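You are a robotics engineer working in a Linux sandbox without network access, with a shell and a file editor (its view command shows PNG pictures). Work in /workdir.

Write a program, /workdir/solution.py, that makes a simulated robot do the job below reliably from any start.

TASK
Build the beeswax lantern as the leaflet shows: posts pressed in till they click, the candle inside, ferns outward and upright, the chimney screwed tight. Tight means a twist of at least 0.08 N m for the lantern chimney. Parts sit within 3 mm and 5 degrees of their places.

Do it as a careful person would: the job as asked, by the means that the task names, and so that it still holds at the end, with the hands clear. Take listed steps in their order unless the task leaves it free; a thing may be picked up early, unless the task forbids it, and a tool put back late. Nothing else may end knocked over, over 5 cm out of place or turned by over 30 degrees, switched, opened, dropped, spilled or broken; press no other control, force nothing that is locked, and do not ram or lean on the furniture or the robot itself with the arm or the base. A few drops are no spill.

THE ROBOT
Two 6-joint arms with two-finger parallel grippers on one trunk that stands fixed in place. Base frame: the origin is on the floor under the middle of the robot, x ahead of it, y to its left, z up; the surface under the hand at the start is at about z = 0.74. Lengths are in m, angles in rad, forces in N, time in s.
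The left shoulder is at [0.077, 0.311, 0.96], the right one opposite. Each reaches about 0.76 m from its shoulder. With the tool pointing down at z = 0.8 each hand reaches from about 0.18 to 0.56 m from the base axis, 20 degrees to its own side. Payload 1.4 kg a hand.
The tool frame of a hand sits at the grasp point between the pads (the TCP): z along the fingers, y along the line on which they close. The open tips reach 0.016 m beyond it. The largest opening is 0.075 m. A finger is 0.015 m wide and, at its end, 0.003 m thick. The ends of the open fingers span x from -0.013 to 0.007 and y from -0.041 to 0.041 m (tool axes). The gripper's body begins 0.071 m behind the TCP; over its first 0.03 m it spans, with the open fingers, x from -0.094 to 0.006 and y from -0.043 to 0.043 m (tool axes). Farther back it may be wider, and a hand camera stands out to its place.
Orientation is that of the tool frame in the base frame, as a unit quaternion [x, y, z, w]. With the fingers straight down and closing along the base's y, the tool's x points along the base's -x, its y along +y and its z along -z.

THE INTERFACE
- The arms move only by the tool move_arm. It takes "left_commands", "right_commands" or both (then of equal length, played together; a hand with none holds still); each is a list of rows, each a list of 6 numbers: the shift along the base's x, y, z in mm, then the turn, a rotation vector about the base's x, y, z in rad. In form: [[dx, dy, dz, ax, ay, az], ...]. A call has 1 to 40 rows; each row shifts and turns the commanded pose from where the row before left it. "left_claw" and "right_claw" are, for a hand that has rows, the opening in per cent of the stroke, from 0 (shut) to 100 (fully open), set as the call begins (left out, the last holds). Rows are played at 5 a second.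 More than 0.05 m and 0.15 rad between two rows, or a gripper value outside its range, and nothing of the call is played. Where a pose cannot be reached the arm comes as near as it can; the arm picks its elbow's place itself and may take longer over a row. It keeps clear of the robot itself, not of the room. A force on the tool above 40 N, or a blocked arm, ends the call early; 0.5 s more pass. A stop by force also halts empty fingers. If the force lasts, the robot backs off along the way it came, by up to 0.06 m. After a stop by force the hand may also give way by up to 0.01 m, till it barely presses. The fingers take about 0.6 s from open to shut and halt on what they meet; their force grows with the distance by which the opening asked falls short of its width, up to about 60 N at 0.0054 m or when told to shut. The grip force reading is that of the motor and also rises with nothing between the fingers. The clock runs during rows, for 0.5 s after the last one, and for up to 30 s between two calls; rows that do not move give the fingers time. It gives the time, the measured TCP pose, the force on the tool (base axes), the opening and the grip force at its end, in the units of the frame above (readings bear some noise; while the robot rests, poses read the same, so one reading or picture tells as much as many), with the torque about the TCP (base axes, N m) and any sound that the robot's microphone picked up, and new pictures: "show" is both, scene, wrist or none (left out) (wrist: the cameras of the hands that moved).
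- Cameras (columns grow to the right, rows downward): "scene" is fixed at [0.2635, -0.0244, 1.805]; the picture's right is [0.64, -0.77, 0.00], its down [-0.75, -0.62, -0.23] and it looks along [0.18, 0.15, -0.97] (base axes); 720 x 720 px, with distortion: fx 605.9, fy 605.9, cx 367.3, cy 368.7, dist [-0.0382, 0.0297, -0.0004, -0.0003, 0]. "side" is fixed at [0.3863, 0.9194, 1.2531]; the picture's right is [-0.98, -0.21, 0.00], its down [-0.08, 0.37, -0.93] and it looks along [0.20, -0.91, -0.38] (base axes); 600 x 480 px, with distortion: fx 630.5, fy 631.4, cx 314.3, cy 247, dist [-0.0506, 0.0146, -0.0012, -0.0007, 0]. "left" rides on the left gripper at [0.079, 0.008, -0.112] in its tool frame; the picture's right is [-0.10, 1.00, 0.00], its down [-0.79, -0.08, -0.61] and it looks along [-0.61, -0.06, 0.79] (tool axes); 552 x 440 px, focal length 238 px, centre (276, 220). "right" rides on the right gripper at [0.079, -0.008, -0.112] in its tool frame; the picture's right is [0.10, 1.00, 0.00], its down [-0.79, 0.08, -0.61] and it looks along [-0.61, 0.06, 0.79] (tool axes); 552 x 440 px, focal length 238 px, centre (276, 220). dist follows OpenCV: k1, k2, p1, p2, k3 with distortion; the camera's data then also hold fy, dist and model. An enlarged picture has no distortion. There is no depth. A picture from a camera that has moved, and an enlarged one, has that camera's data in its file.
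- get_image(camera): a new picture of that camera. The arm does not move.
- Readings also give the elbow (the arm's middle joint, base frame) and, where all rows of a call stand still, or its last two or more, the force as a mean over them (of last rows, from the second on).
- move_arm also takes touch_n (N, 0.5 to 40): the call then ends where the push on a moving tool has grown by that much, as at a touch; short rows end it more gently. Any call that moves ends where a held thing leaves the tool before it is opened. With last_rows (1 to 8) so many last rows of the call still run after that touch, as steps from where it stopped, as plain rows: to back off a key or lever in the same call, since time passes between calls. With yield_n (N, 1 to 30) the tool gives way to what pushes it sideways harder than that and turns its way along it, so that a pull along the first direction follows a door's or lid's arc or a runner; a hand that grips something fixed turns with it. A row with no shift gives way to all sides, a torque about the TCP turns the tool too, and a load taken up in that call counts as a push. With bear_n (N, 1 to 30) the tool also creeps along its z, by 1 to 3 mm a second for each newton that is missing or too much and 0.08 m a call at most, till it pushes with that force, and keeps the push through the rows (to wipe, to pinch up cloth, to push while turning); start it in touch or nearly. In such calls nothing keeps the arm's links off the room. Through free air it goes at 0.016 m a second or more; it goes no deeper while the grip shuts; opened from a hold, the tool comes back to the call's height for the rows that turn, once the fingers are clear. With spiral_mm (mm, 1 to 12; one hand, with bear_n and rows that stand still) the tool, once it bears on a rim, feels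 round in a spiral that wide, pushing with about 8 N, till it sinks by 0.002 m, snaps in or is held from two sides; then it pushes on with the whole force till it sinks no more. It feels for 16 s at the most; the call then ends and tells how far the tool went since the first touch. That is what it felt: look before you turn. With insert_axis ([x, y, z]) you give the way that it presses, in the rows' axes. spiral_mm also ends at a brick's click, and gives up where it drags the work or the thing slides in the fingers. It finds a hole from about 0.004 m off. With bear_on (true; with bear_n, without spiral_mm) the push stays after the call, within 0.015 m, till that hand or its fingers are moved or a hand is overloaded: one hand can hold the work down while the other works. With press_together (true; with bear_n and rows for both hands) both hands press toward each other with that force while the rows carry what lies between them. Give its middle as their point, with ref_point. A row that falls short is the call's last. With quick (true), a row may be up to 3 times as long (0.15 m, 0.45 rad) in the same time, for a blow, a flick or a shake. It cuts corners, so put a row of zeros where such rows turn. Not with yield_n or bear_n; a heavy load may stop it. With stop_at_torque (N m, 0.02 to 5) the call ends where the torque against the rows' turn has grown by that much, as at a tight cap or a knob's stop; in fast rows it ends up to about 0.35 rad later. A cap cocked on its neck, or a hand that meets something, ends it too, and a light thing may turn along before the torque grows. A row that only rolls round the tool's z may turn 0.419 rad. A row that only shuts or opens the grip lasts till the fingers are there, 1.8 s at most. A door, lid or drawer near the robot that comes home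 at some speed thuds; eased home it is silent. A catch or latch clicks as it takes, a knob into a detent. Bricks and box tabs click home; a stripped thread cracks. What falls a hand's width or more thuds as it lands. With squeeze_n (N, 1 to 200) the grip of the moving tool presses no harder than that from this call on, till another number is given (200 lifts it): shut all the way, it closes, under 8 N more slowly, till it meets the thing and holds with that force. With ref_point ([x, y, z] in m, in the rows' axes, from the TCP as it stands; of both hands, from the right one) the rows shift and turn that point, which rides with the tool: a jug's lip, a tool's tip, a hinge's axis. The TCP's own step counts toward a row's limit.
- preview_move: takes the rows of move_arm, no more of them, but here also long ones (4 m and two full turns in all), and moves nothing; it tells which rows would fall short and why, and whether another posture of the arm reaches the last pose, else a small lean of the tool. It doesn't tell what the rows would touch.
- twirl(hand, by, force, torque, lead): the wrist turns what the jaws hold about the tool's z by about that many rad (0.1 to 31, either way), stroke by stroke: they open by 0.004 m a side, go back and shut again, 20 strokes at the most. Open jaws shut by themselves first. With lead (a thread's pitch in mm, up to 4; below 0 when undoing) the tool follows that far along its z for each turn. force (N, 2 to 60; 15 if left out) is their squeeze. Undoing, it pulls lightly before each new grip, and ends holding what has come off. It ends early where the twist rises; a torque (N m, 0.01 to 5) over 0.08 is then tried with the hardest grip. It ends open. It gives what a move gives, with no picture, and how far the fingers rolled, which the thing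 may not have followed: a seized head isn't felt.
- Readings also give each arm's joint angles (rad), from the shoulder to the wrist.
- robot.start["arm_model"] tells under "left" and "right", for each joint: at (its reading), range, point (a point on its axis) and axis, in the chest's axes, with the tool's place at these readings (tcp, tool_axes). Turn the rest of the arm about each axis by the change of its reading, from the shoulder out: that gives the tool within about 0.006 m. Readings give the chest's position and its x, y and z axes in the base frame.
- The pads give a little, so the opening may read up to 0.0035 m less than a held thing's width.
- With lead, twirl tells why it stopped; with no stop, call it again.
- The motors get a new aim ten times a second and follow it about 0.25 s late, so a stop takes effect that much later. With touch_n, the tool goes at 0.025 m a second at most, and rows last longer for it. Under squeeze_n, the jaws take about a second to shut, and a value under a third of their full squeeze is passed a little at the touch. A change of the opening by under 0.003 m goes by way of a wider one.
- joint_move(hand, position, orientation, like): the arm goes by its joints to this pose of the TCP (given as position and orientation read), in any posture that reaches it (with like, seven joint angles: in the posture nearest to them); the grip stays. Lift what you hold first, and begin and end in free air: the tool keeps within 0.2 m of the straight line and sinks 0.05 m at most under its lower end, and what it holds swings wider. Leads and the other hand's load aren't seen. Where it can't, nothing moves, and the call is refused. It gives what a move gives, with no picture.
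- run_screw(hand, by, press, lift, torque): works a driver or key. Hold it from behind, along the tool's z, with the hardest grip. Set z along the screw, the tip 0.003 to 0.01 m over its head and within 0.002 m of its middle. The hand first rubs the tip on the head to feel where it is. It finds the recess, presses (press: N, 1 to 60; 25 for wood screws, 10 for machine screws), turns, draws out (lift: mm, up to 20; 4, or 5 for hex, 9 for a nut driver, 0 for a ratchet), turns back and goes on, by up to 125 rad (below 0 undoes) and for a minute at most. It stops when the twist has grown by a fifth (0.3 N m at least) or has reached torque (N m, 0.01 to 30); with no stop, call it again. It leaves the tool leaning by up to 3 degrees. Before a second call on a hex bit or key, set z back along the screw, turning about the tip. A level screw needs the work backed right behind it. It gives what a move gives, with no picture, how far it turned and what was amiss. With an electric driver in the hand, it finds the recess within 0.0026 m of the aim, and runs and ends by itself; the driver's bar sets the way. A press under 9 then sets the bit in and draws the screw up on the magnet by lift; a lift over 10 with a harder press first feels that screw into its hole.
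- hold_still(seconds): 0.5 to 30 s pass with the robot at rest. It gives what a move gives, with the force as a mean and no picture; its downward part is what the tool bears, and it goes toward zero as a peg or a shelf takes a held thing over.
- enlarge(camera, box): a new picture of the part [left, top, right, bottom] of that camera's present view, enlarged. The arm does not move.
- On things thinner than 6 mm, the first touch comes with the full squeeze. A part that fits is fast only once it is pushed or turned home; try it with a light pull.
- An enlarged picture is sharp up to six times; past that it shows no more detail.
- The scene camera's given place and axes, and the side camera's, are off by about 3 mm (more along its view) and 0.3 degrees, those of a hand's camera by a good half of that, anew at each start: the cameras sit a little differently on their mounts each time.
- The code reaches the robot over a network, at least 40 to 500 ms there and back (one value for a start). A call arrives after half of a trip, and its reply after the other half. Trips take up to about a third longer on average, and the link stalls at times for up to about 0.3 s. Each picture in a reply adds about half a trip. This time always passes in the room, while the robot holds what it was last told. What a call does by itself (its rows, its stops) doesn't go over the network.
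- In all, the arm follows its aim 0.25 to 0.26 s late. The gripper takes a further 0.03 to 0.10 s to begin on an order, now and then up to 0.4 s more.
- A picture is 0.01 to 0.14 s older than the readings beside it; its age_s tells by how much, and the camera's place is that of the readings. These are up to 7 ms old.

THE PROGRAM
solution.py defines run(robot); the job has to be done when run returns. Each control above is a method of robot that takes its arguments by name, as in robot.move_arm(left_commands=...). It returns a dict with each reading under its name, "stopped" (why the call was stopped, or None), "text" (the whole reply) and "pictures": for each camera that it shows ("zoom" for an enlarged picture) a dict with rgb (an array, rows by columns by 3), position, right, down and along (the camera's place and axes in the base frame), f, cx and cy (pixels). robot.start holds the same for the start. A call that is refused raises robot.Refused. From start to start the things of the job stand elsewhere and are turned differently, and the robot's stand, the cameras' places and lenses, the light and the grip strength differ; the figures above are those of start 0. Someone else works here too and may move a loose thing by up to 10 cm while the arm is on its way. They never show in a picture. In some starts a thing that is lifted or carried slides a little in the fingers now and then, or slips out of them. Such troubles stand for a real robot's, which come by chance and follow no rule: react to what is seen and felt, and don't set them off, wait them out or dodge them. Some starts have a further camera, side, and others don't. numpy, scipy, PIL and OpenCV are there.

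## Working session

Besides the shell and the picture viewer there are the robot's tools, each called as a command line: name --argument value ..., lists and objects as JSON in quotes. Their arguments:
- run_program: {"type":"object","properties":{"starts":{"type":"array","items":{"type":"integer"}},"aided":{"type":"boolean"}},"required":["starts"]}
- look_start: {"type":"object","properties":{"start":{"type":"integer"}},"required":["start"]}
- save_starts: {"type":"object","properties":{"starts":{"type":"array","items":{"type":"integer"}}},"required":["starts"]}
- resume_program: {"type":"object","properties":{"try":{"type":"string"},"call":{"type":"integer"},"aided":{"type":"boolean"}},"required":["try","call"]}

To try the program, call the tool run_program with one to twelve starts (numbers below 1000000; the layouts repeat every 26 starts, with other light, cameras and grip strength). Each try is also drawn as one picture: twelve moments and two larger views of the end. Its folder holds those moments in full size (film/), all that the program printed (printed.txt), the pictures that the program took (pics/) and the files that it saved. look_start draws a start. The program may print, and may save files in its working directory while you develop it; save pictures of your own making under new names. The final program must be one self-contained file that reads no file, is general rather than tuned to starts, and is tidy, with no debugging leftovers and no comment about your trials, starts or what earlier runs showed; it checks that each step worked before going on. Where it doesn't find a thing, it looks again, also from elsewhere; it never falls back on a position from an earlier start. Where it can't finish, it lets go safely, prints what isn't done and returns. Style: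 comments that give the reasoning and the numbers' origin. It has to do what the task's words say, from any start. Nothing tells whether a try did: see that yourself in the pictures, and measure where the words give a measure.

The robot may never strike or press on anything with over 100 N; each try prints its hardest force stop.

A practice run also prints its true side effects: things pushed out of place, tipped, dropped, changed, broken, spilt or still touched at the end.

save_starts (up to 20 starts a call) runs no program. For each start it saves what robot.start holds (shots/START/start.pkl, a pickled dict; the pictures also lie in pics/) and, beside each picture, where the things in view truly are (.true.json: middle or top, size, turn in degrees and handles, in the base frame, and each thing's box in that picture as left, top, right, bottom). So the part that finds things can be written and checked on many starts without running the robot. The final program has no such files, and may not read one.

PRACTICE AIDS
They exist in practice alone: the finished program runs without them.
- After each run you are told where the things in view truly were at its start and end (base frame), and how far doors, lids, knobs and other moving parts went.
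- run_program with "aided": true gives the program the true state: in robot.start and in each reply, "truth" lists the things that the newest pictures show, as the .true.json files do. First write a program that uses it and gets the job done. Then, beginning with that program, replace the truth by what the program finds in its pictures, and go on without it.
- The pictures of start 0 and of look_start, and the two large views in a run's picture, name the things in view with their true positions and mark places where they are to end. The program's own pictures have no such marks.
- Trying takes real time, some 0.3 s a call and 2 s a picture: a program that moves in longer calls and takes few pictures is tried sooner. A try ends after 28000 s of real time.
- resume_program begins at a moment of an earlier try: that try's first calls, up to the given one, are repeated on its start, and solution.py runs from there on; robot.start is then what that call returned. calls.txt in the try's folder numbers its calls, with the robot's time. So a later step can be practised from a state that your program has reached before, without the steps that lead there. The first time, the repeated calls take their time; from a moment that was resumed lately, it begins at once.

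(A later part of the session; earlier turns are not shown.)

```bash
cd /workdir; cat src/40_hand.py src/50_paths.py
```

```text
# ---------------------------------------------------------------------------
# A hand: where it truly is, and how to move it finely
# ---------------------------------------------------------------------------
class Trouble(Exception):
    """A step did not work."""


class Calibration:
    """A Kalman filter on what sets the true hand apart from its readings.

    The state holds six joint offsets, the shift and tilt of the arm's foot,
    four joints' give under their load, a shift at the tool, and a small rest
    that holds only near the present posture.
    """
    SPREAD = np.array([0.003, 0.008, 0.008, 0.035, 0.03, 0.03] + [0.01, 0.01, 0.007] + [0.011] * 3
                      + [0.0006, 0.0006, 0.003, 0.003] + [0.0015] * 3 + [0.0008] * 3 + [0.003] * 3)
    GIVE = np.array([0.0007, 0.0003, 0.003, 0.002])     # rad per N m at joints 2 to 5
    PLAY = np.array([0.0023, 0, 0, 0, 0.0008, 0.0005])  # joints whose weight does not take up their play

    def __init__(self, name):
        self.name = name
        self.state = np.zeros(len(self.SPREAD))
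        self.state[12:16] = self.GIVE
        self.doubt = np.diag(self.SPREAD ** 2)
        self.slack = np.zeros(6)

    def terms(self, q):
        T, points, axes = chain(self.name, q)
        back = T[:3, :3].T
        J = block_diag(back, back) @ jacobian(self.name, q)
        masses = [(1.2, (points[1] + points[2]) / 2, 2), (1.2, (points[2] + points[3]) / 2, 3),
                  (0.85, points[4], 5), (0.7, apply(T, (-0.04, 0, -0.11)), 6)]
        load = [sum(np.cross(at - points[j], (0, 0, -9.81 * kg)) @ axes[j] for kg, at, joints in masses if joints > j)
                for j in range(1, 5)]
        lever = np.cross(np.eye(3), T[:3, 3] - (0.42, 0.1 * SIDE[self.name], 0.85)).T
        foot = np.block([[back, back @ lever], [np.zeros((3, 3)), back]])
        return np.hstack([J, foot, J[:, 1:5] * load, np.eye(6)[:, :3], np.eye(6)]), J

    def slack_after(self, turn):
        return np.clip(self.slack - turn, -self.PLAY, self.PLAY)

    def moved(self, turn):
        """The joints turned: the play is taken up, and the local rest fades."""
        self.slack = self.slack_after(turn)
        stays = math.exp(-norm(turn) / 0.5)
        self.state[-6:] *= stays
        self.doubt[-6:] *= stays
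        self.doubt[:, -6:] *= stays
        self.doubt[-6:, -6:] += np.diag(self.SPREAD[-6:] ** 2) * (1 - stays ** 2)

    def error(self, q, slack):
        X, J = self.terms(q)
        return X @ self.state + J @ slack

    def spread(self, q):
        X = self.terms(q)[0]
        return X @ self.doubt @ X.T

    def learn(self, q, error, doubt):
        """Takes over an error measured by a fit that began from this filter's own guess."""
        self.doubt[-6:, -6:] += np.diag(self.SPREAD[-6:] ** 2) * 0.2
        X = self.terms(q)[0]
        S = X @ self.doubt @ X.T
        gain = self.doubt @ X.T @ np.linalg.inv(S)
        self.state += gain @ (error - self.error(q, self.slack))
        self.doubt -= gain @ (S - doubt) @ gain.T


class Hand(Body):
    """A hand as a body at its true pose, with its readings and its command."""
    margin = 0.002
    # The joints' stiffness (N m/rad: torque over deflection in the readings), how far
    # friction holds each behind its command, and how much that lag scatters (rad).
    STIFFNESS = np.array([80.0, 80.0, 80.0, 10.0, 10.0, 10.0])
    LAG = np.array([0.003, 0.0105, 0.0055, 0.0035, 0.0047, 0.004])
    JERK = np.array([0.0015, 0.003, 0.0023, 0.002, 0.0017, 0.002])

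    def __init__(self, robot, name):
        super().__init__("hand", np.eye(4), shape=PALM)
        self.robot, self.name = robot, name
        self.calibration = Calibration(name)
        self.q = None
        self.held = self.grip = self.span = None      # the part in the fingers, how it is held, and their opening on it
        self.clicked = False
        self.note(robot.start)
        self.regain_command()
        self.misplaced = []
        # The camera's place on the hand, as its data give it.
        turn = {"left": (-0.4958, -0.5467, 1.6017), "right": (-0.5336, -0.4831, 1.4159)}[name]
        self.camera = Frame(pose(rotation(turn), (0.079, 0.0077 * SIDE[name], -0.1123)), self)

    def note(self, reply):
        self.reply = reply
        self.opening = reply[self.name + "_gripper_width"]
        self.shape = gripper_shape(self.opening)
        self.force = np.array(reply[self.name + "_wrist_force"])
        # A post snaps into its socket and pops out of it.
        heard = " ".join(line for line in reply["text"].splitlines() if line.startswith("heard"))
        self.clicked = "snap" in heard or self.clicked and "pop" not in heard
        # The joint angles are the finest reading of the pose; the third of the seven is a dummy.
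        self.note_joints(np.delete(reply[self.name + "_joint angles"], 2))

    def note_joints(self, q):
        if self.q is not None:
            self.calibration.moved(q - self.q)
        self.q, self.read = q, forward(self.name, q)
        self.T = self.read @ nudge(self.calibration.error(q, self.calibration.slack))

    def hold(self, thing, grip):
        thing.attach(self)
        self.held, self.grip, self.span, self.clicked = thing, grip, self.opening, False

    def release(self):
        thing, self.held = self.held, None
        if thing:
            thing.attach(None)
        return thing

    def spread(self):
        return self.calibration.spread(self.q)

    def learn(self, fit):
        self.calibration.learn(self.q, step_of(inverse(self.read) @ self.T), fit.doubt(self))

    def joints_for(self, T):
        """What the joints will read when the hand is truly at T, and the reach to spare."""
        read = T
        for _ in range(2):
            q = solve_joints(self.name, read)[0]
            read = T @ inverse(nudge(self.calibration.error(q, self.calibration.slack_after(q - self.q))))
        return solve_joints(self.name, read)

    def ease(self, T):
        """How far a true pose lies inside the arm's range; see `ease_of`."""
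        return ease_of(*self.joints_for(T))

    def view(self, points=None, least=100):
        """A picture from this hand's camera: all of it, or enlarged round the points."""
        if points is None:
            picture = self.robot.get_image(camera=self.name)["pictures"][self.name]
        else:
            local = apply(inverse(self.camera.world()), points)
            pixels = local[:, :2] / np.maximum(local[:, 2:], 0.02) * 238 + (276, 220)
            picture = zoom(self.robot, self.name, pixels, (552, 440), least)
        # The camera's data carry the readings to a further decimal, apart from a constant shift.
        C = camera_pose(picture)
        self.misplaced.append(C[:3, 3] - (self.read @ self.camera.T)[:3, 3])
        C[:3, 3] -= np.mean(self.misplaced, 0)
        self.note_joints(solve_joints(self.name, C @ inverse(self.camera.T))[0])
        return View(picture, self.camera)

    def play(self, path, claw=None, **options):
        """Plays commanded joint angles, one set a row; False if the call was stopped."""
        rows = [self.command]
        for B in [forward(self.name, within_range(self.name, q)) for q in path]:
            distance, angle = gap(rows[-1], B)
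            # A row may span 0.05 m and 0.15 rad at the most.
            count, A = max(1, math.ceil(max(distance / 0.045, angle / 0.14))), rows[-1]
            rows += [between(A, B, (k + 1) / count) for k in range(count)]
        for first in range(1, len(rows), 40):
            call = {self.name + "_commands": [self.row_to(T) for T in rows[first:first + 40]], **options}
            if claw is not None:
                call[self.name + "_claw"] = float(np.clip(claw / FULL_OPENING * 100, 0, 100))
            try:
                self.note(self.robot.move_arm(**call))
            except self.robot.Refused as refusal:
                self.regain_command()
                raise Trouble("a move was refused: %s" % refusal)
            halted = self.reply["stopped"] or "out of reach" in self.reply["text"]
            if halted:
                self.regain_command()
            if self.held and self.grip.width and self.opening < 0.6 * self.span:
                thing = self.release()
                thing.T = settled(thing)
                raise Trouble("the %s slipped out of the fingers" % thing.kind)
            if halted:
                return False
        return True

    def row_to(self, T):
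        """The next row. The robot counts in tenths of a mm, so the command is kept as it is rounded."""
        way = (T[:3, 3] - self.command[:3, 3]).round(4)
        turn = rotation_vector(T[:3, :3] @ self.command[:3, :3].T).round(4)
        self.command = pose(rotation(turn) @ self.command[:3, :3], self.command[:3, 3] + way)
        return [*(way * 1000).tolist(), *turn.tolist()]

    def regain_command(self):
        """Rows add to the last command, which no reading tells; a move to a given pose sets it anew."""
        reply, self.command = self.reply, self.read
        try:
            self.note(self.robot.joint_move(hand=self.name, position=self.read[:3, 3].tolist(),
                                            orientation=Rotation.from_matrix(self.read[:3, :3]).as_quat().tolist(),
                                            like=np.insert(self.q, 2, 0).tolist()))
        except self.robot.Refused:
            pass    # The robot puts the command of a stopped call close to the measured pose.
        self.reply = reply

    def aim(self):
        return solve_joints(self.name, self.command)[0]

    def wait(self, rows=2, **options):
        return self.play([self.aim()] * rows, **options)

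    def follow(self, path, **options):
        """Goes through joint angles, with each joint's command ahead by its friction's lag."""
        path = np.array([self.q] + list(path))
        lead, rows = np.clip(self.aim() - self.q, -self.LAG, self.LAG), []
        for step, q in zip(np.diff(path, axis=0), path[1:]):
            # A joint that hardly moves keeps its lead; one that moves needs all of it.
            lead = np.clip(lead + step * 6, -self.LAG, self.LAG)
            rows.append(q + lead)
        return self.play(rows + rows[-1:], **options)

    def glide(self, T, step=0.006, **options):
        """A straight move to a true pose, by `step` m a row."""
        distance, angle = gap(self.T, T)
        count = max(1, math.ceil(max(distance, angle * 0.2) / step))
        return self.follow([self.joints_for(between(self.T, T, (k + 1) / count))[0] for k in range(count)], **options)

    def steer(self, frame, goal, tolerance, tries=10):
        """Brings a frame that rides with the hand to within `tolerance` (goal's axes) of a pose.

        Each joint that is moved lands a little at random, so only those are moved
        whose gain is worth more than their scatter.
        """
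        scale = block_diag(goal[:3, :3].T, goal[:3, :3].T) / np.array(tolerance)[:, None]
        for attempt in range(tries + 1):
            now = frame.world()
            error = scale @ np.concatenate([goal[:3, 3] - now[:3, 3], rotation_vector(goal[:3, :3] @ now[:3, :3].T)])
            if abs(error).max() < 1 or attempt == tries:
                break
            J = jacobian(self.name, self.q)
            J[:3] += np.cross(J[3:].T, now[:3, 3] - self.read[:3, 3]).T
            J = scale @ J
            scatter = norm(J, axis=0) ** 2 * self.JERK ** 2
            options = []
            for used in itertools.product((0, 1), repeat=6):
                if any(used):
                    A = J * used
                    turn = np.linalg.solve(A.T @ A + np.eye(6) * 400, A.T @ error)
                    options.append((norm(A @ turn - error) ** 2 + 0.5 * scatter @ used, turn))
            turn = min(options, key=lambda option: option[0])[1]
            way, lead = np.sign(turn), self.aim() - self.q
            # A joint that sticks though it has its usual lead keeps what it has.
            lead = np.where(way == 0, lead * 0.5, way * np.maximum(self.LAG, way * lead))
            if not self.play([self.q + turn + lead] * 2):
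                return False
        return abs(error).max() < 1

    def yielding(self, q, force, point, torque=0.0):
        """The command that presses with `force` at a point (base frame) while the joints stay at q."""
        T = forward(self.name, q)
        wrench = np.concatenate([force, np.cross(point - T[:3, 3], force) + torque])
        return q + jacobian(self.name, q).T @ wrench / self.STIFFNESS


# ---------------------------------------------------------------------------
# Keeping clear of things
# ---------------------------------------------------------------------------
class Obstacles:
    """The bounds of some bodies, and the table. Those of an arm count as nearer by `berth`."""

    def __init__(self, bodies, table=True, berth=0.0):
        bounds = [(body.world() @ B, half, berth * (body.kind in ("hand", "arm"))) for body in bodies for B, half in body.shape.bounds]
        if table:
            bounds.append((shift(0.5, 0, TABLE - 0.5), (2, 2, 0.5), 0.0))
        poses, self.halves, self.berths = (np.array(column) for column in zip(*bounds))
        self.middles, self.axes = poses[:, :3, 3], poses[:, :3, :3]

    def distances(self, points, far=0.05):
        """Each point's distance from the nearest bound (below 0 inside), up to `far`."""
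        middle = (points.min(0) + points.max(0)) / 2
        off = abs(np.einsum("sji,sj->si", self.axes, middle - self.middles)) - self.halves
        near = norm(np.maximum(off, 0), axis=1) - self.berths < norm(points - middle, axis=1).max() + far
        if not near.any():
            return np.full(len(points), far)
        off = abs((points[None] - self.middles[near, None]) @ self.axes[near]) - self.halves[near, None]
        outside = np.sqrt(np.square(np.maximum(off, 0)).sum(2)) - self.berths[near, None]
        return np.minimum((outside + np.minimum(off.max(2), 0)).min(0), far)

    def clearance(self, T, skin):
        return self.distances(apply(T, skin)).min()


def arm_line(name, q):
    """The arm's middle line: shoulder, elbow, the crook from which the forearm runs straight, and both wrist joints."""
    _, points, axes = chain(name, q)
    crook = points[3] - 0.21 * rotation(axes[2] * FOREARM_BEND) @ unit(points[3] - points[2])
    return np.insert(points[1:5], 2, crook, 0)


def arm_body(hand, q=None):
    """A hand's upper arm, forearm and wrist as a body; the links are about 0.07 m thick."""
    joints = arm_line(hand.name, hand.q if q is None else q)
    shape = Shape()
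    for a, b in zip(joints, joints[1:]):
        along = unit(b - a)
        across = unit(np.cross(along, (0.3, 1, 0.1)))
        T = pose(np.column_stack([along, across, np.cross(along, across)]), a)
        extent = (-0.04, norm(b - a) + 0.04), span(0, 0.04), span(0, 0.04)
        shape.bound(*extent, T)
        shape.solids.append(block(*extent).moved(T))
    return Body("arm", np.eye(4), shape=shape)


def arm_clearance(name, q, obstacles, skin):
    """How far the forearm stays from the obstacles, and the hand's skin (base frame) from its own upper arm."""
    top, elbow, crook, wrist, _ = arm_line(name, q)
    forearm, upper_arm = np.vstack([elbow, np.linspace(crook, wrist, 5)]), np.linspace(top, elbow, 7)
    return min(obstacles.distances(forearm, 0.1).min() - 0.045, norm(skin[::6, None] - upper_arm, axis=2).min() - 0.05)


class Route:
    """Finds joint angles that lead a hand, and what it holds, round the obstacles."""
    WANTED = 0.025          # room for the arm's trailing and for a held thing's sway
    NEEDED = 0.012
    PACE = np.array([1.6, 1.6, 1.6, 1.2, 1.0, 0.8])     # how much each joint's turn moves the hand

    def __init__(self, hand, obstacles, skin):
        self.name, self.obstacles = hand.name, obstacles
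        self.skin = apply(inverse(hand.read) @ hand.T, skin)

    def clearance(self, q):
        skin = apply(forward(self.name, q), self.skin)
        return min(self.obstacles.distances(skin).min(), arm_clearance(self.name, q, self.obstacles, skin))

    def steps(self, corners, pace):
        path = []
        for a, b in zip(corners, corners[1:]):
            count = max(1, math.ceil(abs((b - a) * self.PACE).max() / pace))
            path += [a + (b - a) * (k + 1) / count for k in range(count)]
        return path

    def cost(self, corners, limit):
        """Length plus crowding, and the least clearance."""
        total, least = sum(abs((b - a) * self.PACE).max() for a, b in zip(corners, corners[1:])), 1.0
        for q in self.steps(corners, 0.06):
            if total > limit:
                break
            room = self.clearance(q)
            least = min(least, room)
            total += max(0.0, 1 - room / self.WANTED) ** 2 * 3
        return total, least

    def raised(self, q, height):
        """The posture with the wrist higher, drawn in where the arm is too short for that."""
        T = forward(self.name, q)
        inward = np.append(unit(shoulder(self.name)[:2] - T[:2, 3]), 0)
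        for pull in np.arange(0, 0.3, 0.01):
            higher, spare = solve_joints(self.name, shift(*(UPRIGHT * height + inward * pull)) @ T)
            if spare > 0.005:
                return np.clip(higher, JOINT_LOW + 0.05, JOINT_HIGH - 0.05)
        return q

    def find(self, start, end):
        """The corners of a path, or None. Detours are tried first, then varied at random."""
        needed = min(self.NEEDED, self.clearance(start) - 0.002, self.clearance(end) - 0.002)
        best, cost, least = None, np.inf, -1.0
        for up, down in [(0, 0), (0.05, 0.05), (0.11, 0.11), (0.11, 0), (0, 0.11), (0.17, 0.17)]:
            corners = [start, self.raised(start, up), self.raised(end, down), end]
            outcome = self.cost(corners, cost)
            if outcome[0] < cost:
                best, (cost, least) = corners, outcome
        chance = np.random.default_rng(0)
        for attempt in range(400):
            if least >= needed:
                return best
            corners = list(best)
            k = 1 + attempt % 2
            varied = corners[k] + chance.normal(size=6) / self.PACE * chance.choice((0.08, 0.2, 0.4))
            corners[k] = np.clip(varied, JOINT_LOW + 0.05, JOINT_HIGH - 0.05)
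            corners[k][2] = max(corners[k][2], FOREARM_BEND + 0.2)
            outcome = self.cost(corners, cost)
            if outcome[0] < cost:
                best, (cost, least) = corners, outcome
        return best if least > min(needed, 0.006) else None
```

```bash
cd /workdir; sed -n 1,330p src/70_work.py
```

```text
# ---------------------------------------------------------------------------
# Handling things
# ---------------------------------------------------------------------------
# How well a pose is known, as standard deviations of shifts (m) and turns (rad).
RESTING = (0.001, 0.001, 0.0002, 0.002, 0.002, 0.01)        # a thing on the table, seen before
NUDGED = (0.012, 0.012, 0.0005, 0.004, 0.004, 0.1)          # one that may have been pushed
IN_SLOT = {"post": (0.0007, 0.0007, 0.0003, 0.015, 0.015, 0.015),       # a part in its holder,
           "pane": (0.0015, 0.0005, 0.0003, 0.04, 0.003, 0.008)}        # where it has room to lean
SLOT_DEPTH = {"post": 0.012, "pane": 0.02}
IN_HAND = (0.003, 0.001, 0.005, 0.003, 0.035, 0.003)        # a gripped part (tool axes), which may slide along the pads
GRASP_TOLERANCE = (0.0012, 0.0008, 0.0015, 0.02, 0.02, 0.02)
FOUND = 0.4         # the share of a thing's edges that a picture must show; a true match has 0.6 to 0.95
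AWKWARD = 2.0       # a way to carry a thing that costs more than this is avoided; see `Bench.strain`
RUBBING = 0.053     # the mean radius of a dragged thing's underside
ARM_SPRING = 150    # N a metre, sideways: the wrist's 10 N m a radian at a lever of 0.25 m
DOWN = -UPRIGHT


def up(T, height):
    return shift(z=height) @ T


def corners_of(body):
    signs = np.array(list(itertools.product((-1, 1), repeat=3)))
    return np.vstack([apply(body.world() @ B, half * signs) for B, half in body.shape.bounds])


def turns(count):
    return [pose(rot_z(2 * np.pi * k / count)) for k in range(count)]


def cheapest(options):
    """Of tuples that begin with a cost, the one with the least."""
    return min(options, key=lambda option: option[0], default=(np.inf,))


def between_pads(part, across=IN_HAND[1]):
    """The spread of a held part's pose. The pads lay its y along the tool's; only the thin roof can droop between them."""
    spread = np.array([IN_HAND[0], across, *IN_HAND[2:]])
    if part.kind == "roof":
        spread[3:] = IN_HAND[4]
    else:
        y = part.T[:3, 1] * np.sign(part.T[1, 1])
        part.T = pose(rotation(np.cross(y, (0, 1, 0)))) @ part.T
    back = part.T[:3, :3].T
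    carry = np.block([[back, back @ np.cross(np.eye(3), part.T[:3, 3]).T], [np.zeros((3, 3)), back]])
    return carry @ np.diag(spread ** 2) @ carry.T


def tool_at(point, tilt, heading=0.0, pad=(0, 0, 0)):
    """The tool's pose that brings `pad` (tool axes) to a point; angles in degrees."""
    R = tool_axes(heading * DEG, tilt * DEG)
    return pose(R, point - R @ pad)


class Grip:
    """A way to hold a part: the tool's pose in the part's axes, and what goes with it.

    `dip` is how far the hand comes straight down onto the grip, `rise` how far it
    then lifts, and `cost` how much less this grip is liked than the best one.
    """

    def __init__(self, tool, width, opening, dip, rise, cost=0.0):
        self.tool, self.width, self.opening = tool, width, opening
        self.dip, self.rise, self.cost = dip, rise, cost
        self.release = min(opening, width + 0.009)


class Seat(Frame):
    """Where a part may go; `cost` tells how much less it is liked than the best place."""

    def __init__(self, T, parent, cost=0.0):
        super().__init__(T, parent)
        self.cost = cost


class Bench:
    """The two hands and the things on the table; seeing them, and moving among them."""

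    def __init__(self, robot):
        self.robot = robot
        self.hands = [Hand(robot, name) for name in SIDE]
        self.things = [Body("trunk", np.eye(4))]
        self.front_edge = None
        self.lookout = None

    def other(self, hand):
        return self.hands[hand is self.hands[0]]

    def nearest_hand(self, thing):
        return min(self.hands, key=lambda hand: norm(shoulder(hand.name) - thing.world()[:3, 3]))

    def all(self, kind):
        return [thing for thing in self.things if thing.kind == kind]

    def family(self, body):
        """A body with all that rides on it."""
        return [thing for thing in self.things if body in thing.lineage()]

    def apart_from(self, *frames):
        return [thing for thing in self.things if not set(frames) & set(thing.lineage())]

    def limbs(self):
        return self.hands + [arm_body(hand) for hand in self.hands]

    def screens(self):
        return self.things + self.limbs()

    def skin(self, hand, opening=0.0):
        """Points all over a hand, opened at least so wide, and over what it holds, which may sag (tool axes)."""
        held = [apply(hand.held.T @ shift(z=-sag), hand.held.shape.skin()) for sag in (0, 0.006) if hand.held]
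        return np.vstack([gripper_skin(max(hand.opening, opening))] + held)

    def park(self, hand, swing=40):
        """Off to its side, where the arm hides nothing from the scene camera."""
        s, self.lookout = SIDE[hand.name], None
        T = shift(*shoulder(hand.name)) @ pose(rot_z(s * swing * DEG)) @ pose(tool_axes(0, 10 * DEG), (0.25, 0, 0.06))
        if gap(hand.T, T)[0] > 0.04:
            self.travel(hand, T)

    def travel(self, hand, T, claw=None):
        """Through free air to a true pose."""
        if Obstacles(self.apart_from(hand)).clearance(hand.T, self.skin(hand)) < 0.004:
            self.withdraw(hand)
        other, skin, ends = self.other(hand), self.skin(hand, claw or 0), (hand.q, within_range(hand.name, hand.joints_for(T)[0]))
        # The robot halts an arm well short of the other, so that one gets as wide a berth as the way's ends allow.
        arm = [other, arm_body(other)]
        berth = min(map(Route(hand, Obstacles(arm, table=False), skin).clearance, ends)) - 0.015
        route = Route(hand, Obstacles(self.apart_from(hand) + arm, berth=max(berth, 0)), skin)
        corners = route.find(*ends)
        if corners is None:
            raise Trouble("no free way for the %s hand" % hand.name)
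        # The arm trails its command by a quarter second, so it goes slowly where it is near things.
        path, last, pace = [], hand.q, 0.03
        for q in route.steps(corners, 0.012):
            if abs((q - last) * Route.PACE).max() > pace:
                path.append(q)
                last, pace = q, np.interp(route.clearance(q), (0.015, 0.05), (0.03, 0.1))
        if not hand.follow(path + corners[-1:], claw=claw):
            raise Trouble("the %s hand was stopped on its way" % hand.name)

    def withdraw(self, hand):
        """Straight up, till the hand and what it holds are clear of all else."""
        obstacles, skin, height = Obstacles(self.apart_from(hand)), self.skin(hand), 0.0
        while obstacles.clearance(up(hand.T, height), skin) < 0.025 and hand.ease(up(hand.T, height + 0.01)) > 0 and height < 0.16:
            height += 0.01
        if height:
            hand.glide(up(hand.T, height), step=0.004)

    def strain(self, hand, T, heights, skin, obstacles, spare=0.0):
        """How awkward it is to be at these heights above T, the last of them 0; infinite if it can't be done."""
        ease, room = 1.0, apply(T, PALM_SKIN)[:, 2].min() - TABLE - spare
        for height in heights:
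            q, reach = hand.joints_for(up(T, height))
            ease = min(ease, ease_of(q, reach))
            if ease < 0.025:
                return np.inf
        for height in reversed(heights):
            points = apply(up(T, height), skin)
            room = min(room, min(obstacles.distances(points).min(), arm_clearance(hand.name, q, obstacles, points)) - spare)
            if room < 0.001:
                return np.inf
        return np.interp(ease, (0.025, 0.1, 0.2, 0.3), (2.5, 0.45, 0.1, 0)) + max(0, 1 - room / 0.012) ** 2 + 0.05 * q[5] ** 2

    def vantage(self, eye, T, points, owner, screens, facing=0.0):
        """Takes an empty hand to where its camera sees the points round T; False if there is no such place.

        `facing` is the cosine that the line of sight should have with T's y axis.
        """
        target, options = T[:3, 3], []
        for heading, tilt, distance, aside in itertools.product(range(-105, 106, 15), (20, 35, 50, 65),
                                                                (0.13, 0.19, 0.26), (0, -0.45, 0.45)):
            # Beyond the fingertips, a little toward the camera's side, the view is free.
            spot = (0.015, aside * (distance + 0.11), distance)
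            place = tool_at(target, tilt, bearing(eye.name, target) / DEG + heading, spot)
            lens = (place @ eye.camera.T)[:3, 3]
            slant = max(0, facing - abs(unit(lens - target) @ T[:3, 1]))
            options.append((4 * distance + 0.4 * abs(aside) + 6 * slant ** 2, place, lens))
        obstacles, skin = Obstacles(screens, berth=0.01), gripper_skin(FULL_OPENING)
        options.sort(key=lambda option: option[0])
        for _ in range(4):
            best = (np.inf,)
            for cost, place, lens in options:
                if cost < best[0]:
                    cost += self.strain(eye, place, (0,), skin, obstacles, spare=0.025)
                if cost < best[0]:
                    best = cheapest([best, (cost + 3 * (1 - unhidden(lens, points, screens, owner).mean()), place)])
            if len(best) == 1:
                break
            try:
                self.travel(eye, best[1], claw=FULL_OPENING)
                return True
            except Trouble:
                options = [option for option in options if gap(option[1], best[1])[0] > 0.08]
        self.park(eye)
        return False

    def overviews(self):
        """Views of the table, each from elsewhere or with the arms elsewhere."""
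        cameras = [name for name in ("scene", "side") if name in self.robot.start["pictures"]]
        for swing in (40, -15):
            for hand in self.hands:
                self.park(hand, swing)
            for name in cameras:
                picture = self.robot.get_image(camera=name)["pictures"][name]
                yield View(picture, Frame(camera_pose(picture)))
        for hand, swing in itertools.product(self.hands, (-30, 20)):
            if not hand.held:
                turn = pose(rot_z(SIDE[hand.name] * swing * DEG), shoulder(hand.name))
                self.travel(hand, turn @ pose(tool_axes(0, 5 * DEG), (0.25, 0, 0.1)), claw=FULL_OPENING)
                yield hand.view()
                self.park(hand)

    def survey(self):
        """Checks that each loose thing is in its place, and seeks those that are not."""
        sought = [thing for thing in self.things if thing.parent is None and thing.kind in CUES]
        for view in self.overviews():
            chart = Chart(view)
            if self.front_edge is None:
                self.front_edge = chart.front_edge()
            if not self.all("leaflet"):
                self.things += [Body("leaflet", T) for T in [chart.leaflet()] if T is not None]
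            for search in (False, True):
                for thing in list(sought):
                    family, others, before = self.family(thing), self.apart_from(*sought) + self.limbs(), thing.T
                    if search:
                        score = chart.find(thing, family, others)
                    else:
                        score = chart.match(thing, family, self.screens(), before, surveyed(thing), 12)[0] - 0.15
                    # The grain of the table top matches the rest's few thin bars more easily.
                    score -= 0.2 * (thing.kind == "roof rest")
                    distance, angle = gap(before, thing.T)
                    # What a hand's camera has measured from close by is finer than this view.
                    if score < FOUND or distance < 0.008 and angle < 0.1:
                        thing.T = before
                    if score >= FOUND:
                        thing.doubt = surveyed(thing)
                        sought.remove(thing)
            # The roof may hide its rest altogether, and an empty holder is of no more use.
            sought_parts = [thing for thing in sought if thing.kind in GRIPS or len(self.family(thing)) > 1]
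            if not sought_parts:
                return
        raise Trouble("the %s is nowhere to be seen" % sought_parts[0].kind)

    def look(self, hand, thing):
        """Measures how the hand stands to a thing, and corrects both."""
        root = thing.lineage()[-1]
        views = [hand.view(), hand.view(corners_of(thing))]
        loose = {part: IN_SLOT[part.kind] for part in self.family(root) if part is not root and root.kind in PITCH}
        best = (np.inf,)
        for doubt, frame in ((root.doubt, hand), (root.doubt, root), (NUDGED, root)):
            fit = Fit(views, self.family(root), self.screens(), {hand: hand.spread(), root: doubt, **loose}).locate(frame)
            for part in loose:
                if fit.support([part])[0] < 0.6 and fit.support([part])[1] > 20:
                    fit.locate(part)
            share = min(fit.support([thing])[0], fit.support()[0])
            if -share < best[0] - 0.08:
                best = (-share, fit, [frame.T for frame in fit.frames])
            fit.undo()
            if share > 0.7:
                break
        _, fit, poses = best
        if -best[0] < FOUND:
            raise Trouble("the %s is not where it was" % thing.kind)
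        for frame, T in zip(fit.frames, poses):
            frame.T = T
        hand.learn(fit)
        root.doubt = fit.doubt(root) + np.diag(np.square(RESTING))

    def face(self, hand, thing, facing=0.0):
        """Takes an empty hand to where it sees a thing; False if there is no such place."""
        other, points = self.other(hand), apply(thing.world(), thing.shape.points[::3])
        T = pose(thing.world()[:3, :3], corners_of(thing).mean(0))
        return self.vantage(hand, T, points, thing, self.things + [other, arm_body(other)], facing)

    def inspect(self, hand, thing, facing=0.0):
        if not self.face(hand, thing, facing):
            raise Trouble("there is no place from which to see the %s" % thing.kind)
        self.look(hand, thing)


class Handling(Bench):
    """Taking, carrying, dragging and inserting."""

    def choose(self, thing, grips, seats, height):
        """The easiest way to carry a thing to a seat, which it enters from `height` above.

        Returns its cost, the hand, the grip, the turn of the thing's axes (one
        that its symmetry allows) to which the grip refers, and the seat.
        """
        obstacles = Obstacles(self.apart_from(thing), table=False)
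        symmetry, best = turns(SYMMETRY[thing.kind]), (np.inf,)
        held = thing.parent in self.hands
        for hand, grip in [(thing.parent, thing.parent.grip)] if held else itertools.product(self.hands, grips):
            if grip.cost >= best[0]:
                continue
            skin, heights = gripper_skin(grip.opening), (max(grip.dip, grip.rise), 0)
            pick = (0.0, np.eye(4)) if held else cheapest(
                (self.strain(hand, thing.world() @ turn @ grip.tool, heights, skin, obstacles), turn) for turn in symmetry)
            if pick[0] + grip.cost < best[0]:
                skin = gripper_skin(grip.release)
                place = cheapest((self.strain(hand, seat.world() @ grip.tool, (height, 0), skin, obstacles) + seat.cost, seat)
                                 for seat in seats)
                best = cheapest([best, (pick[0] + place[0] + grip.cost, hand, grip, pick[1], place[-1])])
        return best

    def reach_for(self, hand, thing, grip):
        """Brings the open fingers round a thing, looking from afar and from close by."""
        def grasp(height, aside=0.0):
            return up(thing.world() @ grip.tool @ shift(y=aside), height)

        self.park(self.other(hand))
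        self.travel(hand, grasp(grip.dip + 0.01) @ shift(z=-0.03), claw=grip.opening)
        self.look(hand, thing)
        hand.glide(grasp(grip.dip))
        self.look(hand, thing)
        # The camera's mount is 1.5 mm in doubt; a fingertip that has to enter a slot may land beside it.
        for aside in np.array([0, 0, 0.8, -0.8, 0, 1.6, -1.6, 2.4, -2.4]) / 1000:
            hand.steer(hand, grasp(grip.dip, aside), GRASP_TOLERANCE, tries=6)
            hand.glide(grasp(0, aside), step=0.004)
            if hand.T[2, 3] < grasp(0.006)[2, 3]:
                hand.steer(hand, grasp(0, aside), GRASP_TOLERANCE, tries=4)
                return
            hand.glide(grasp(grip.dip, aside))
        raise Trouble("the fingers do not get round the %s" % thing.kind)

    def pinch(self, hand, thing, grip, squeeze=200):
        hand.wait(6, claw=0.0, squeeze_n=squeeze)
        # The pads give by up to 3.5 mm.
        if not max(0.0015, grip.width - 0.0045) < hand.opening < grip.width + 0.004:
```

```bash
cd /workdir; sed -n 331,600p src/70_work.py
```

```text
            self.let_go(hand, grip)
            raise Trouble("the fingers missed the %s" % thing.kind)

    def take(self, hand, thing, grip):
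        self.reach_for(hand, thing, grip)
        self.pinch(hand, thing, grip)
        if thing.parent and thing.parent.kind in PITCH:
            thing.slot = Seat(thing.T, thing.parent)
        hand.hold(thing, grip)
        # The fingers bring it to their middle.
        thing.T = shift(y=-(thing.T @ grip.tool)[1, 3]) @ thing.T
        lifted = up(hand.T, grip.rise)
        hand.glide(lifted, step=0.004)
        # The soft arm falls short under the load, and makes that up by aiming higher.
        short = lifted[2, 3] - hand.T[2, 3]
        if short > 0.004:
            hand.glide(up(lifted, short), step=0.004)

    def let_go(self, hand, grip, rise=True):
        """Takes the strain off, opens and rises."""
        hand.play([hand.q] * 2)
        hand.release()
        hand.wait(3, claw=grip.release)
        if rise:
            hand.glide(up(hand.T, grip.dip + 0.004), step=0.005)

    def free_spots(self, thing, keep_clear=()):
        """Places on the table where a thing may wait, within easy reach of a hand."""
        obstacles = Obstacles(self.apart_from(thing, *self.all("trunk")) + list(keep_clear), table=False)
        radius, here = abs(thing.shape.points[:, :2]).max(), thing.world()[:3, 3]
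        grid = np.array(list(itertools.product(np.arange(max(self.front_edge + radius + 0.03, 0.26), 0.65, 0.02),
                                               np.arange(-0.44, 0.45, 0.02), [TABLE + 0.01])))
        room = obstacles.distances(grid, 0.2) - radius * 1.2
        spots = []
        for name in SIDE:
            costs = (((norm(grid - shoulder(name), axis=1) - 0.5) / 0.1) ** 2 + norm(grid - here, axis=1)
                     + np.maximum(0, 1 - room / 0.06) ** 2 * 2 + np.where(room < 0.02, np.inf, 0))
            for _ in range(8):
                k = costs.argmin()
                spots += [Seat(standing(*grid[k, :2], bearing(name, grid[k]) + turn), None, costs[k]) for turn in (0, -0.5, 0.5)]
                costs[norm(grid - grid[k], axis=1) < 0.05] = np.inf
        return spots

    def set_aside(self, thing, grips, keep_clear=()):
        """Carries a thing to a free spot from which it is easy to take."""
        cost, *plan = self.choose(thing, grips, self.free_spots(thing, keep_clear), 0.03)
        if cost == np.inf:
            raise Trouble("the %s is out of reach" % thing.kind)
        hand, grip, turn, spot = plan
        if not hand.held:
            thing.T = thing.T @ turn
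            self.take(hand, thing, grip)
        self.travel(hand, up(spot.T, 0.03) @ inverse(thing.T))
        # The soft arm takes up the 6 mm by which it aims too low.
        self.lower(hand, spot, 0.004, 0.004)
        self.lower(hand, spot, -0.006)
        self.let_go(hand, grip)
        thing.T, thing.doubt = standing(*thing.T[:2, 3], yaw_of(thing.T)), surveyed(thing)

    def put_down(self, hand):
        """Returns what a hand holds to the slot that it came from, or sets it aside."""
        part = hand.held
        if part.slot is None:
            return self.set_aside(part, [hand.grip])
        self.insert(hand, part.slot, SLOT_DEPTH[part.kind], (0.0008, 0.0006, 0.0015, 0.02, 0.02, 0.015), 0.028)
        self.let_go(hand, hand.grip)
        part.T, part.parent = part.slot.T, part.slot.parent

    def fetch(self, thing, grips, seats, height):
        """Takes a thing so that it can go to one of the seats; one that is too far for that is first brought nearer."""
        cost, *plan = self.choose(thing, grips, seats, height)
        if cost > AWKWARD and thing.kind in CUES:
            self.set_aside(thing, grips)
            cost, *plan = self.choose(thing, grips, seats, height)
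        if cost == np.inf:
            raise Trouble("the %s can't be brought to its place" % thing.kind)
        hand, grip, turn, seat = plan
        if not hand.held:
            thing.T = thing.T @ turn
            self.take(hand, thing, grip)
        return hand, seat

    def hold_for(self, thing, grips, goal):
        """The easiest hold by which an empty hand can slide a thing to a pose: its cost, the hand and the grip."""
        obstacles = Obstacles([other for other in self.things if other is not thing], table=False)
        best = (np.inf,)
        for hand, grip in itertools.product(self.hands, grips):
            cost, skin = np.inf if hand.held else grip.cost, gripper_skin(grip.width)
            for part in (0, 1, 0.5):
                if cost < best[0]:
                    cost += self.strain(hand, between(thing.T, goal, part) @ grip.tool, (grip.dip, 0), skin, obstacles)
            best = cheapest([best, (cost, hand, grip)])
        return best

    def best_goal(self, thing, grips, goals, effort):
        """Of poses, each with a cost, the best to slide a thing to; `effort` tells how hard it is to go on from there."""
        obstacles, skin, start, best = Obstacles(self.apart_from(thing), table=False), thing.shape.skin(0.02), thing.T, (np.inf,)
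        obstacles.halves[:, 2] += 0.05      # only the outlines count
        options = []
        for cost, T in goals:
            room = min(obstacles.clearance(between(start, T, part), skin) for part in (0.2, 0.4, 0.6, 0.8, 1))
            if room > -0.01:
                options.append((cost + (max(0, 0.022 - room) / 0.006) ** 2, T))
        for cost, T in sorted(options, key=lambda option: option[0]):
            if cost < best[0]:
                cost += self.hold_for(thing, grips, T)[0] / 3
            if cost < best[0]:
                thing.T = T
                best = cheapest([best, (cost + effort(), T)])
                thing.T = start
        if len(best) == 1:
            raise Trouble("the %s is out of reach" % thing.kind)
        return best[1]

    def drag(self, thing, grips, goal, force, down):
        """Slides a thing over the table toward a pose, against about `force` N of friction.

        The fingertips press it `down` and pinch it; a grip of no width is a hook.
        Where no one hold serves all the way, it goes a part of it.
        """
        for goal in [between(thing.T, goal, part) for part in (1, 0.6, 0.3)]:
            cost, *plan = self.hold_for(thing, grips, goal)
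            if cost < np.inf:
                break
        else:
            raise Trouble("the %s can't be drawn nearer" % thing.kind)
        hand, grip = plan
        self.reach_for(hand, thing, grip)
        hand.play([hand.yielding(hand.q, DOWN * down, hand.T[:3, 3])] * 2)
        if grip.width:
            self.pinch(hand, thing, grip)
        start, level, loaded, most = thing.T, hand.T[2, 3], False, force + 2.5
        hand.hold(thing, grip)

        def left_to(T):
            """The shift and the turn to a pose; the turn as an arc at the friction's mean radius."""
            now = thing.world()
            return np.append(T[:2, 3] - now[:2, 3], RUBBING * wrap(yaw_of(T) - yaw_of(now)))

        # It goes in legs of 0.05 m. What one falls short by tells how much more force the next needs.
        for _ in range(math.ceil(norm(left_to(goal)) / 0.05) + 3):
            now, way = thing.world(), left_to(goal)
            # Fingers that work their way up and off the thing need a new hold.
            if norm(way[:2]) < 0.008 and abs(way[2]) < RUBBING * 5 * DEG or hand.T[2, 3] > level + 0.003:
                break
            way *= min(1, 0.05 / norm(way))
            count, path = max(3, math.ceil(max(norm(way[:2]) / 0.005, abs(way[2]) / 0.002))), []
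            for k in range(0 if loaded else -3, count + 1):
                gone, push = way * max(k, 0) / count, unit(way) * force * min(1, (k + 4) / 4)
                T = pose(rot_z(yaw_of(now) - yaw_of(start) + gone[2] / RUBBING) @ start[:3, :3], (*now[:2, 3] + gone[:2], start[2, 3]))
                path.append(hand.yielding(hand.joints_for(T @ inverse(thing.T))[0], (push[0], push[1], -down), T[:3, 3],
                                          UPRIGHT * RUBBING * push[2]))
            # An arm that trails its command by over 0.11 m counts as blocked, and is let slack.
            loaded = hand.play(path + path[-1:])
            if "out of reach" in hand.reply["text"]:
                break
            force = np.clip(force + left_to(T) @ unit(way) * ARM_SPRING, 0.5, most) if loaded else force * 0.95
        self.let_go(hand, grip)
        thing.T = pose(rot_z(yaw_of(thing.T) - yaw_of(start)) @ start[:3, :3], (*thing.T[:2, 3], start[2, 3]))
        thing.doubt = NUDGED
        self.withdraw(hand)
        self.look(hand, thing)

    def sight(self, hand, seat, mouth):
        """Measures the held part in the hand, and the hand over the seat."""
        part, root = hand.held, seat.lineage()[-1]
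        half = abs(part.shape.points[:, :2]).max(0) + 0.008
        region = apply(seat.world(), [(*(half * corner), mouth + z) for corner in CORNERS for z in (-0.012, 0.025)])
        eyes = [eye for eye in (self.lookout, hand) if eye]
        views = {eye: [eye.view(), eye.view(region, 140)] for eye in eyes}
        everything, spread = sum(views.values(), []), between_pads(part)
        joint = Fit(everything, self.family(root) + [part], self.screens(),
                    {part: spread, root: root.doubt, **{eye: eye.spread() for eye in eyes}})
        for eye in eyes:
            fit = Fit(views[eye], self.family(root), self.screens(), {eye: eye.spread(), root: root.doubt}).locate(eye)
            if fit.support()[0] < FOUND:
                joint.undo()
                raise Trouble("the %s is not where it was" % root.kind)
        for tries, wider in ((30, 1), (90, 9)):
            fit = Fit(views[hand], [part], self.screens(), {part: spread * wider}).locate(part, tries)
            if self.lookout:
                # The hand's own camera has fixed it across the pads; the lookout sees it along them.
                fit = Fit(everything, [part], self.screens(), {part: between_pads(part, 0.0002) * wider}).locate(part, tries)
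            if fit.support()[0] > FOUND + 0.1:
                break
        if fit.support()[0] < FOUND:
            joint.undo()
            raise Trouble("the %s has moved in the fingers" % part.kind)
        joint.refine((0.001, 0.0007))
        for eye in eyes:
            eye.learn(joint)
        root.doubt = RESTING

    def insert(self, hand, seat, mouth, tolerance, clear):
        """Brings the held part over its seat, whose mouth is `mouth` up, and pecks till it sinks in.

        The joints land up to a millimetre off at random, so the first pecks all aim
        at the measured place; later ones feel round it.
        """
        part, entrance = hand.held, up(seat.world(), mouth)
        self.travel(hand, up(entrance, clear) @ inverse(part.T))
        lowered = Body("hand", seat.world() @ inverse(part.T), shape=hand.shape)
        screens = self.apart_from(part) + [hand, arm_body(hand), lowered, arm_body(hand, hand.joints_for(lowered.T)[0])]
        eye, foot = self.other(hand), part.shape.points[part.shape.points[:, 2] < 0.02][::2]
        self.lookout = eye if self.vantage(eye, entrance, apply(up(entrance, 0.005), foot), None, screens, 0.75) else None
        self.sight(hand, seat, mouth)
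        self.lower(hand, seat, mouth + 0.012, 0.006)
        around = [(0, 0)] * 4 + [(2, 0), (-2, 0), (0, 1.5), (0, -1.5), (0, 0), (0, 0), (3.5, 0), (-3.5, 0), (0, 2.5), (0, -2.5)]
        rim = 0.0
        for attempt, offset in enumerate(around):
            def aim(z):
                return up(seat.world(), mouth + z) @ shift(*np.multiply(offset, tolerance[:2]))

            if attempt % 2 == 0 or abs(rim) > 0.0018:
                hand.steer(part, aim(0.005 + max(rim, 0)), np.multiply(tolerance, 2), tries=4)
                self.sight(hand, seat, mouth)
            hand.steer(part, aim(0.002), tolerance, tries=6)
            hand.steer(part, aim(-0.005), tolerance, tries=1)
            rim = self.above(hand, seat) - mouth
            if hand.clicked or rim < -min(0.0025, mouth / 2) and self.sink(hand, seat):
                return
        raise Trouble("the %s does not go in" % part.kind)

    def sink(self, hand, seat):
        """Lowers a part that has entered in growing steps, as long as it follows; else lifts it back."""
        entered, step = self.above(hand, seat), 0.006
        while self.above(hand, seat) > 0.004:
            aim = max(0.001, self.above(hand, seat) - step)
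            self.lower(hand, seat, aim, 0.003)
            if not hand.clicked and (self.above(hand, seat) > aim + 0.003 or lean_of(hand.held.world()) > 0.05):
                self.lower(hand, seat, entered + 0.008, 0.004)
                return False
            step = min(0.022, step * 1.6)
        return True

    def above(self, hand, seat):
        """How high the held part is above its seat."""
        return (inverse(seat.world()) @ hand.held.world())[2, 3]

    def lower(self, hand, seat, height, step=0.002):
        hand.glide(up(seat.world(), height) @ inverse(hand.held.T), step=step)

    def press(self, hand, seat, newtons):
        """Presses the held part down on its seat, or pulls at it if `newtons` is below 0."""
        q = hand.joints_for(up(seat.world(), self.above(hand, seat)) @ inverse(hand.held.T))[0]
        hand.play([hand.yielding(q, DOWN * newtons, hand.T[:3, 3])] * 3)

    def gauge(self, eyes, part, seat):
        """How high a part stands above its seat, as these hands' cameras see it; infinite if it isn't there."""
        root = seat.lineage()[-1]
        views = [view for eye in eyes for view in (eye.view(), eye.view(corners_of(part)))]
        free = {root: RESTING, part: (0.0005, 0.0005, 0.003, 0.01, 0.01, 0.01), **{eye: eye.spread() for eye in eyes}}
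        fit = Fit(views, self.family(root), self.screens(), free).locate(part)
        # The level edges have to be there too: an empty groove's upright ones look like a pane's.
        if min(fit.support([part])[0], fit.support([part], level=True)[0] + 0.1) < FOUND:
            fit.undo()
            return np.inf
        return (inverse(seat.T) @ part.T)[2, 3]
```

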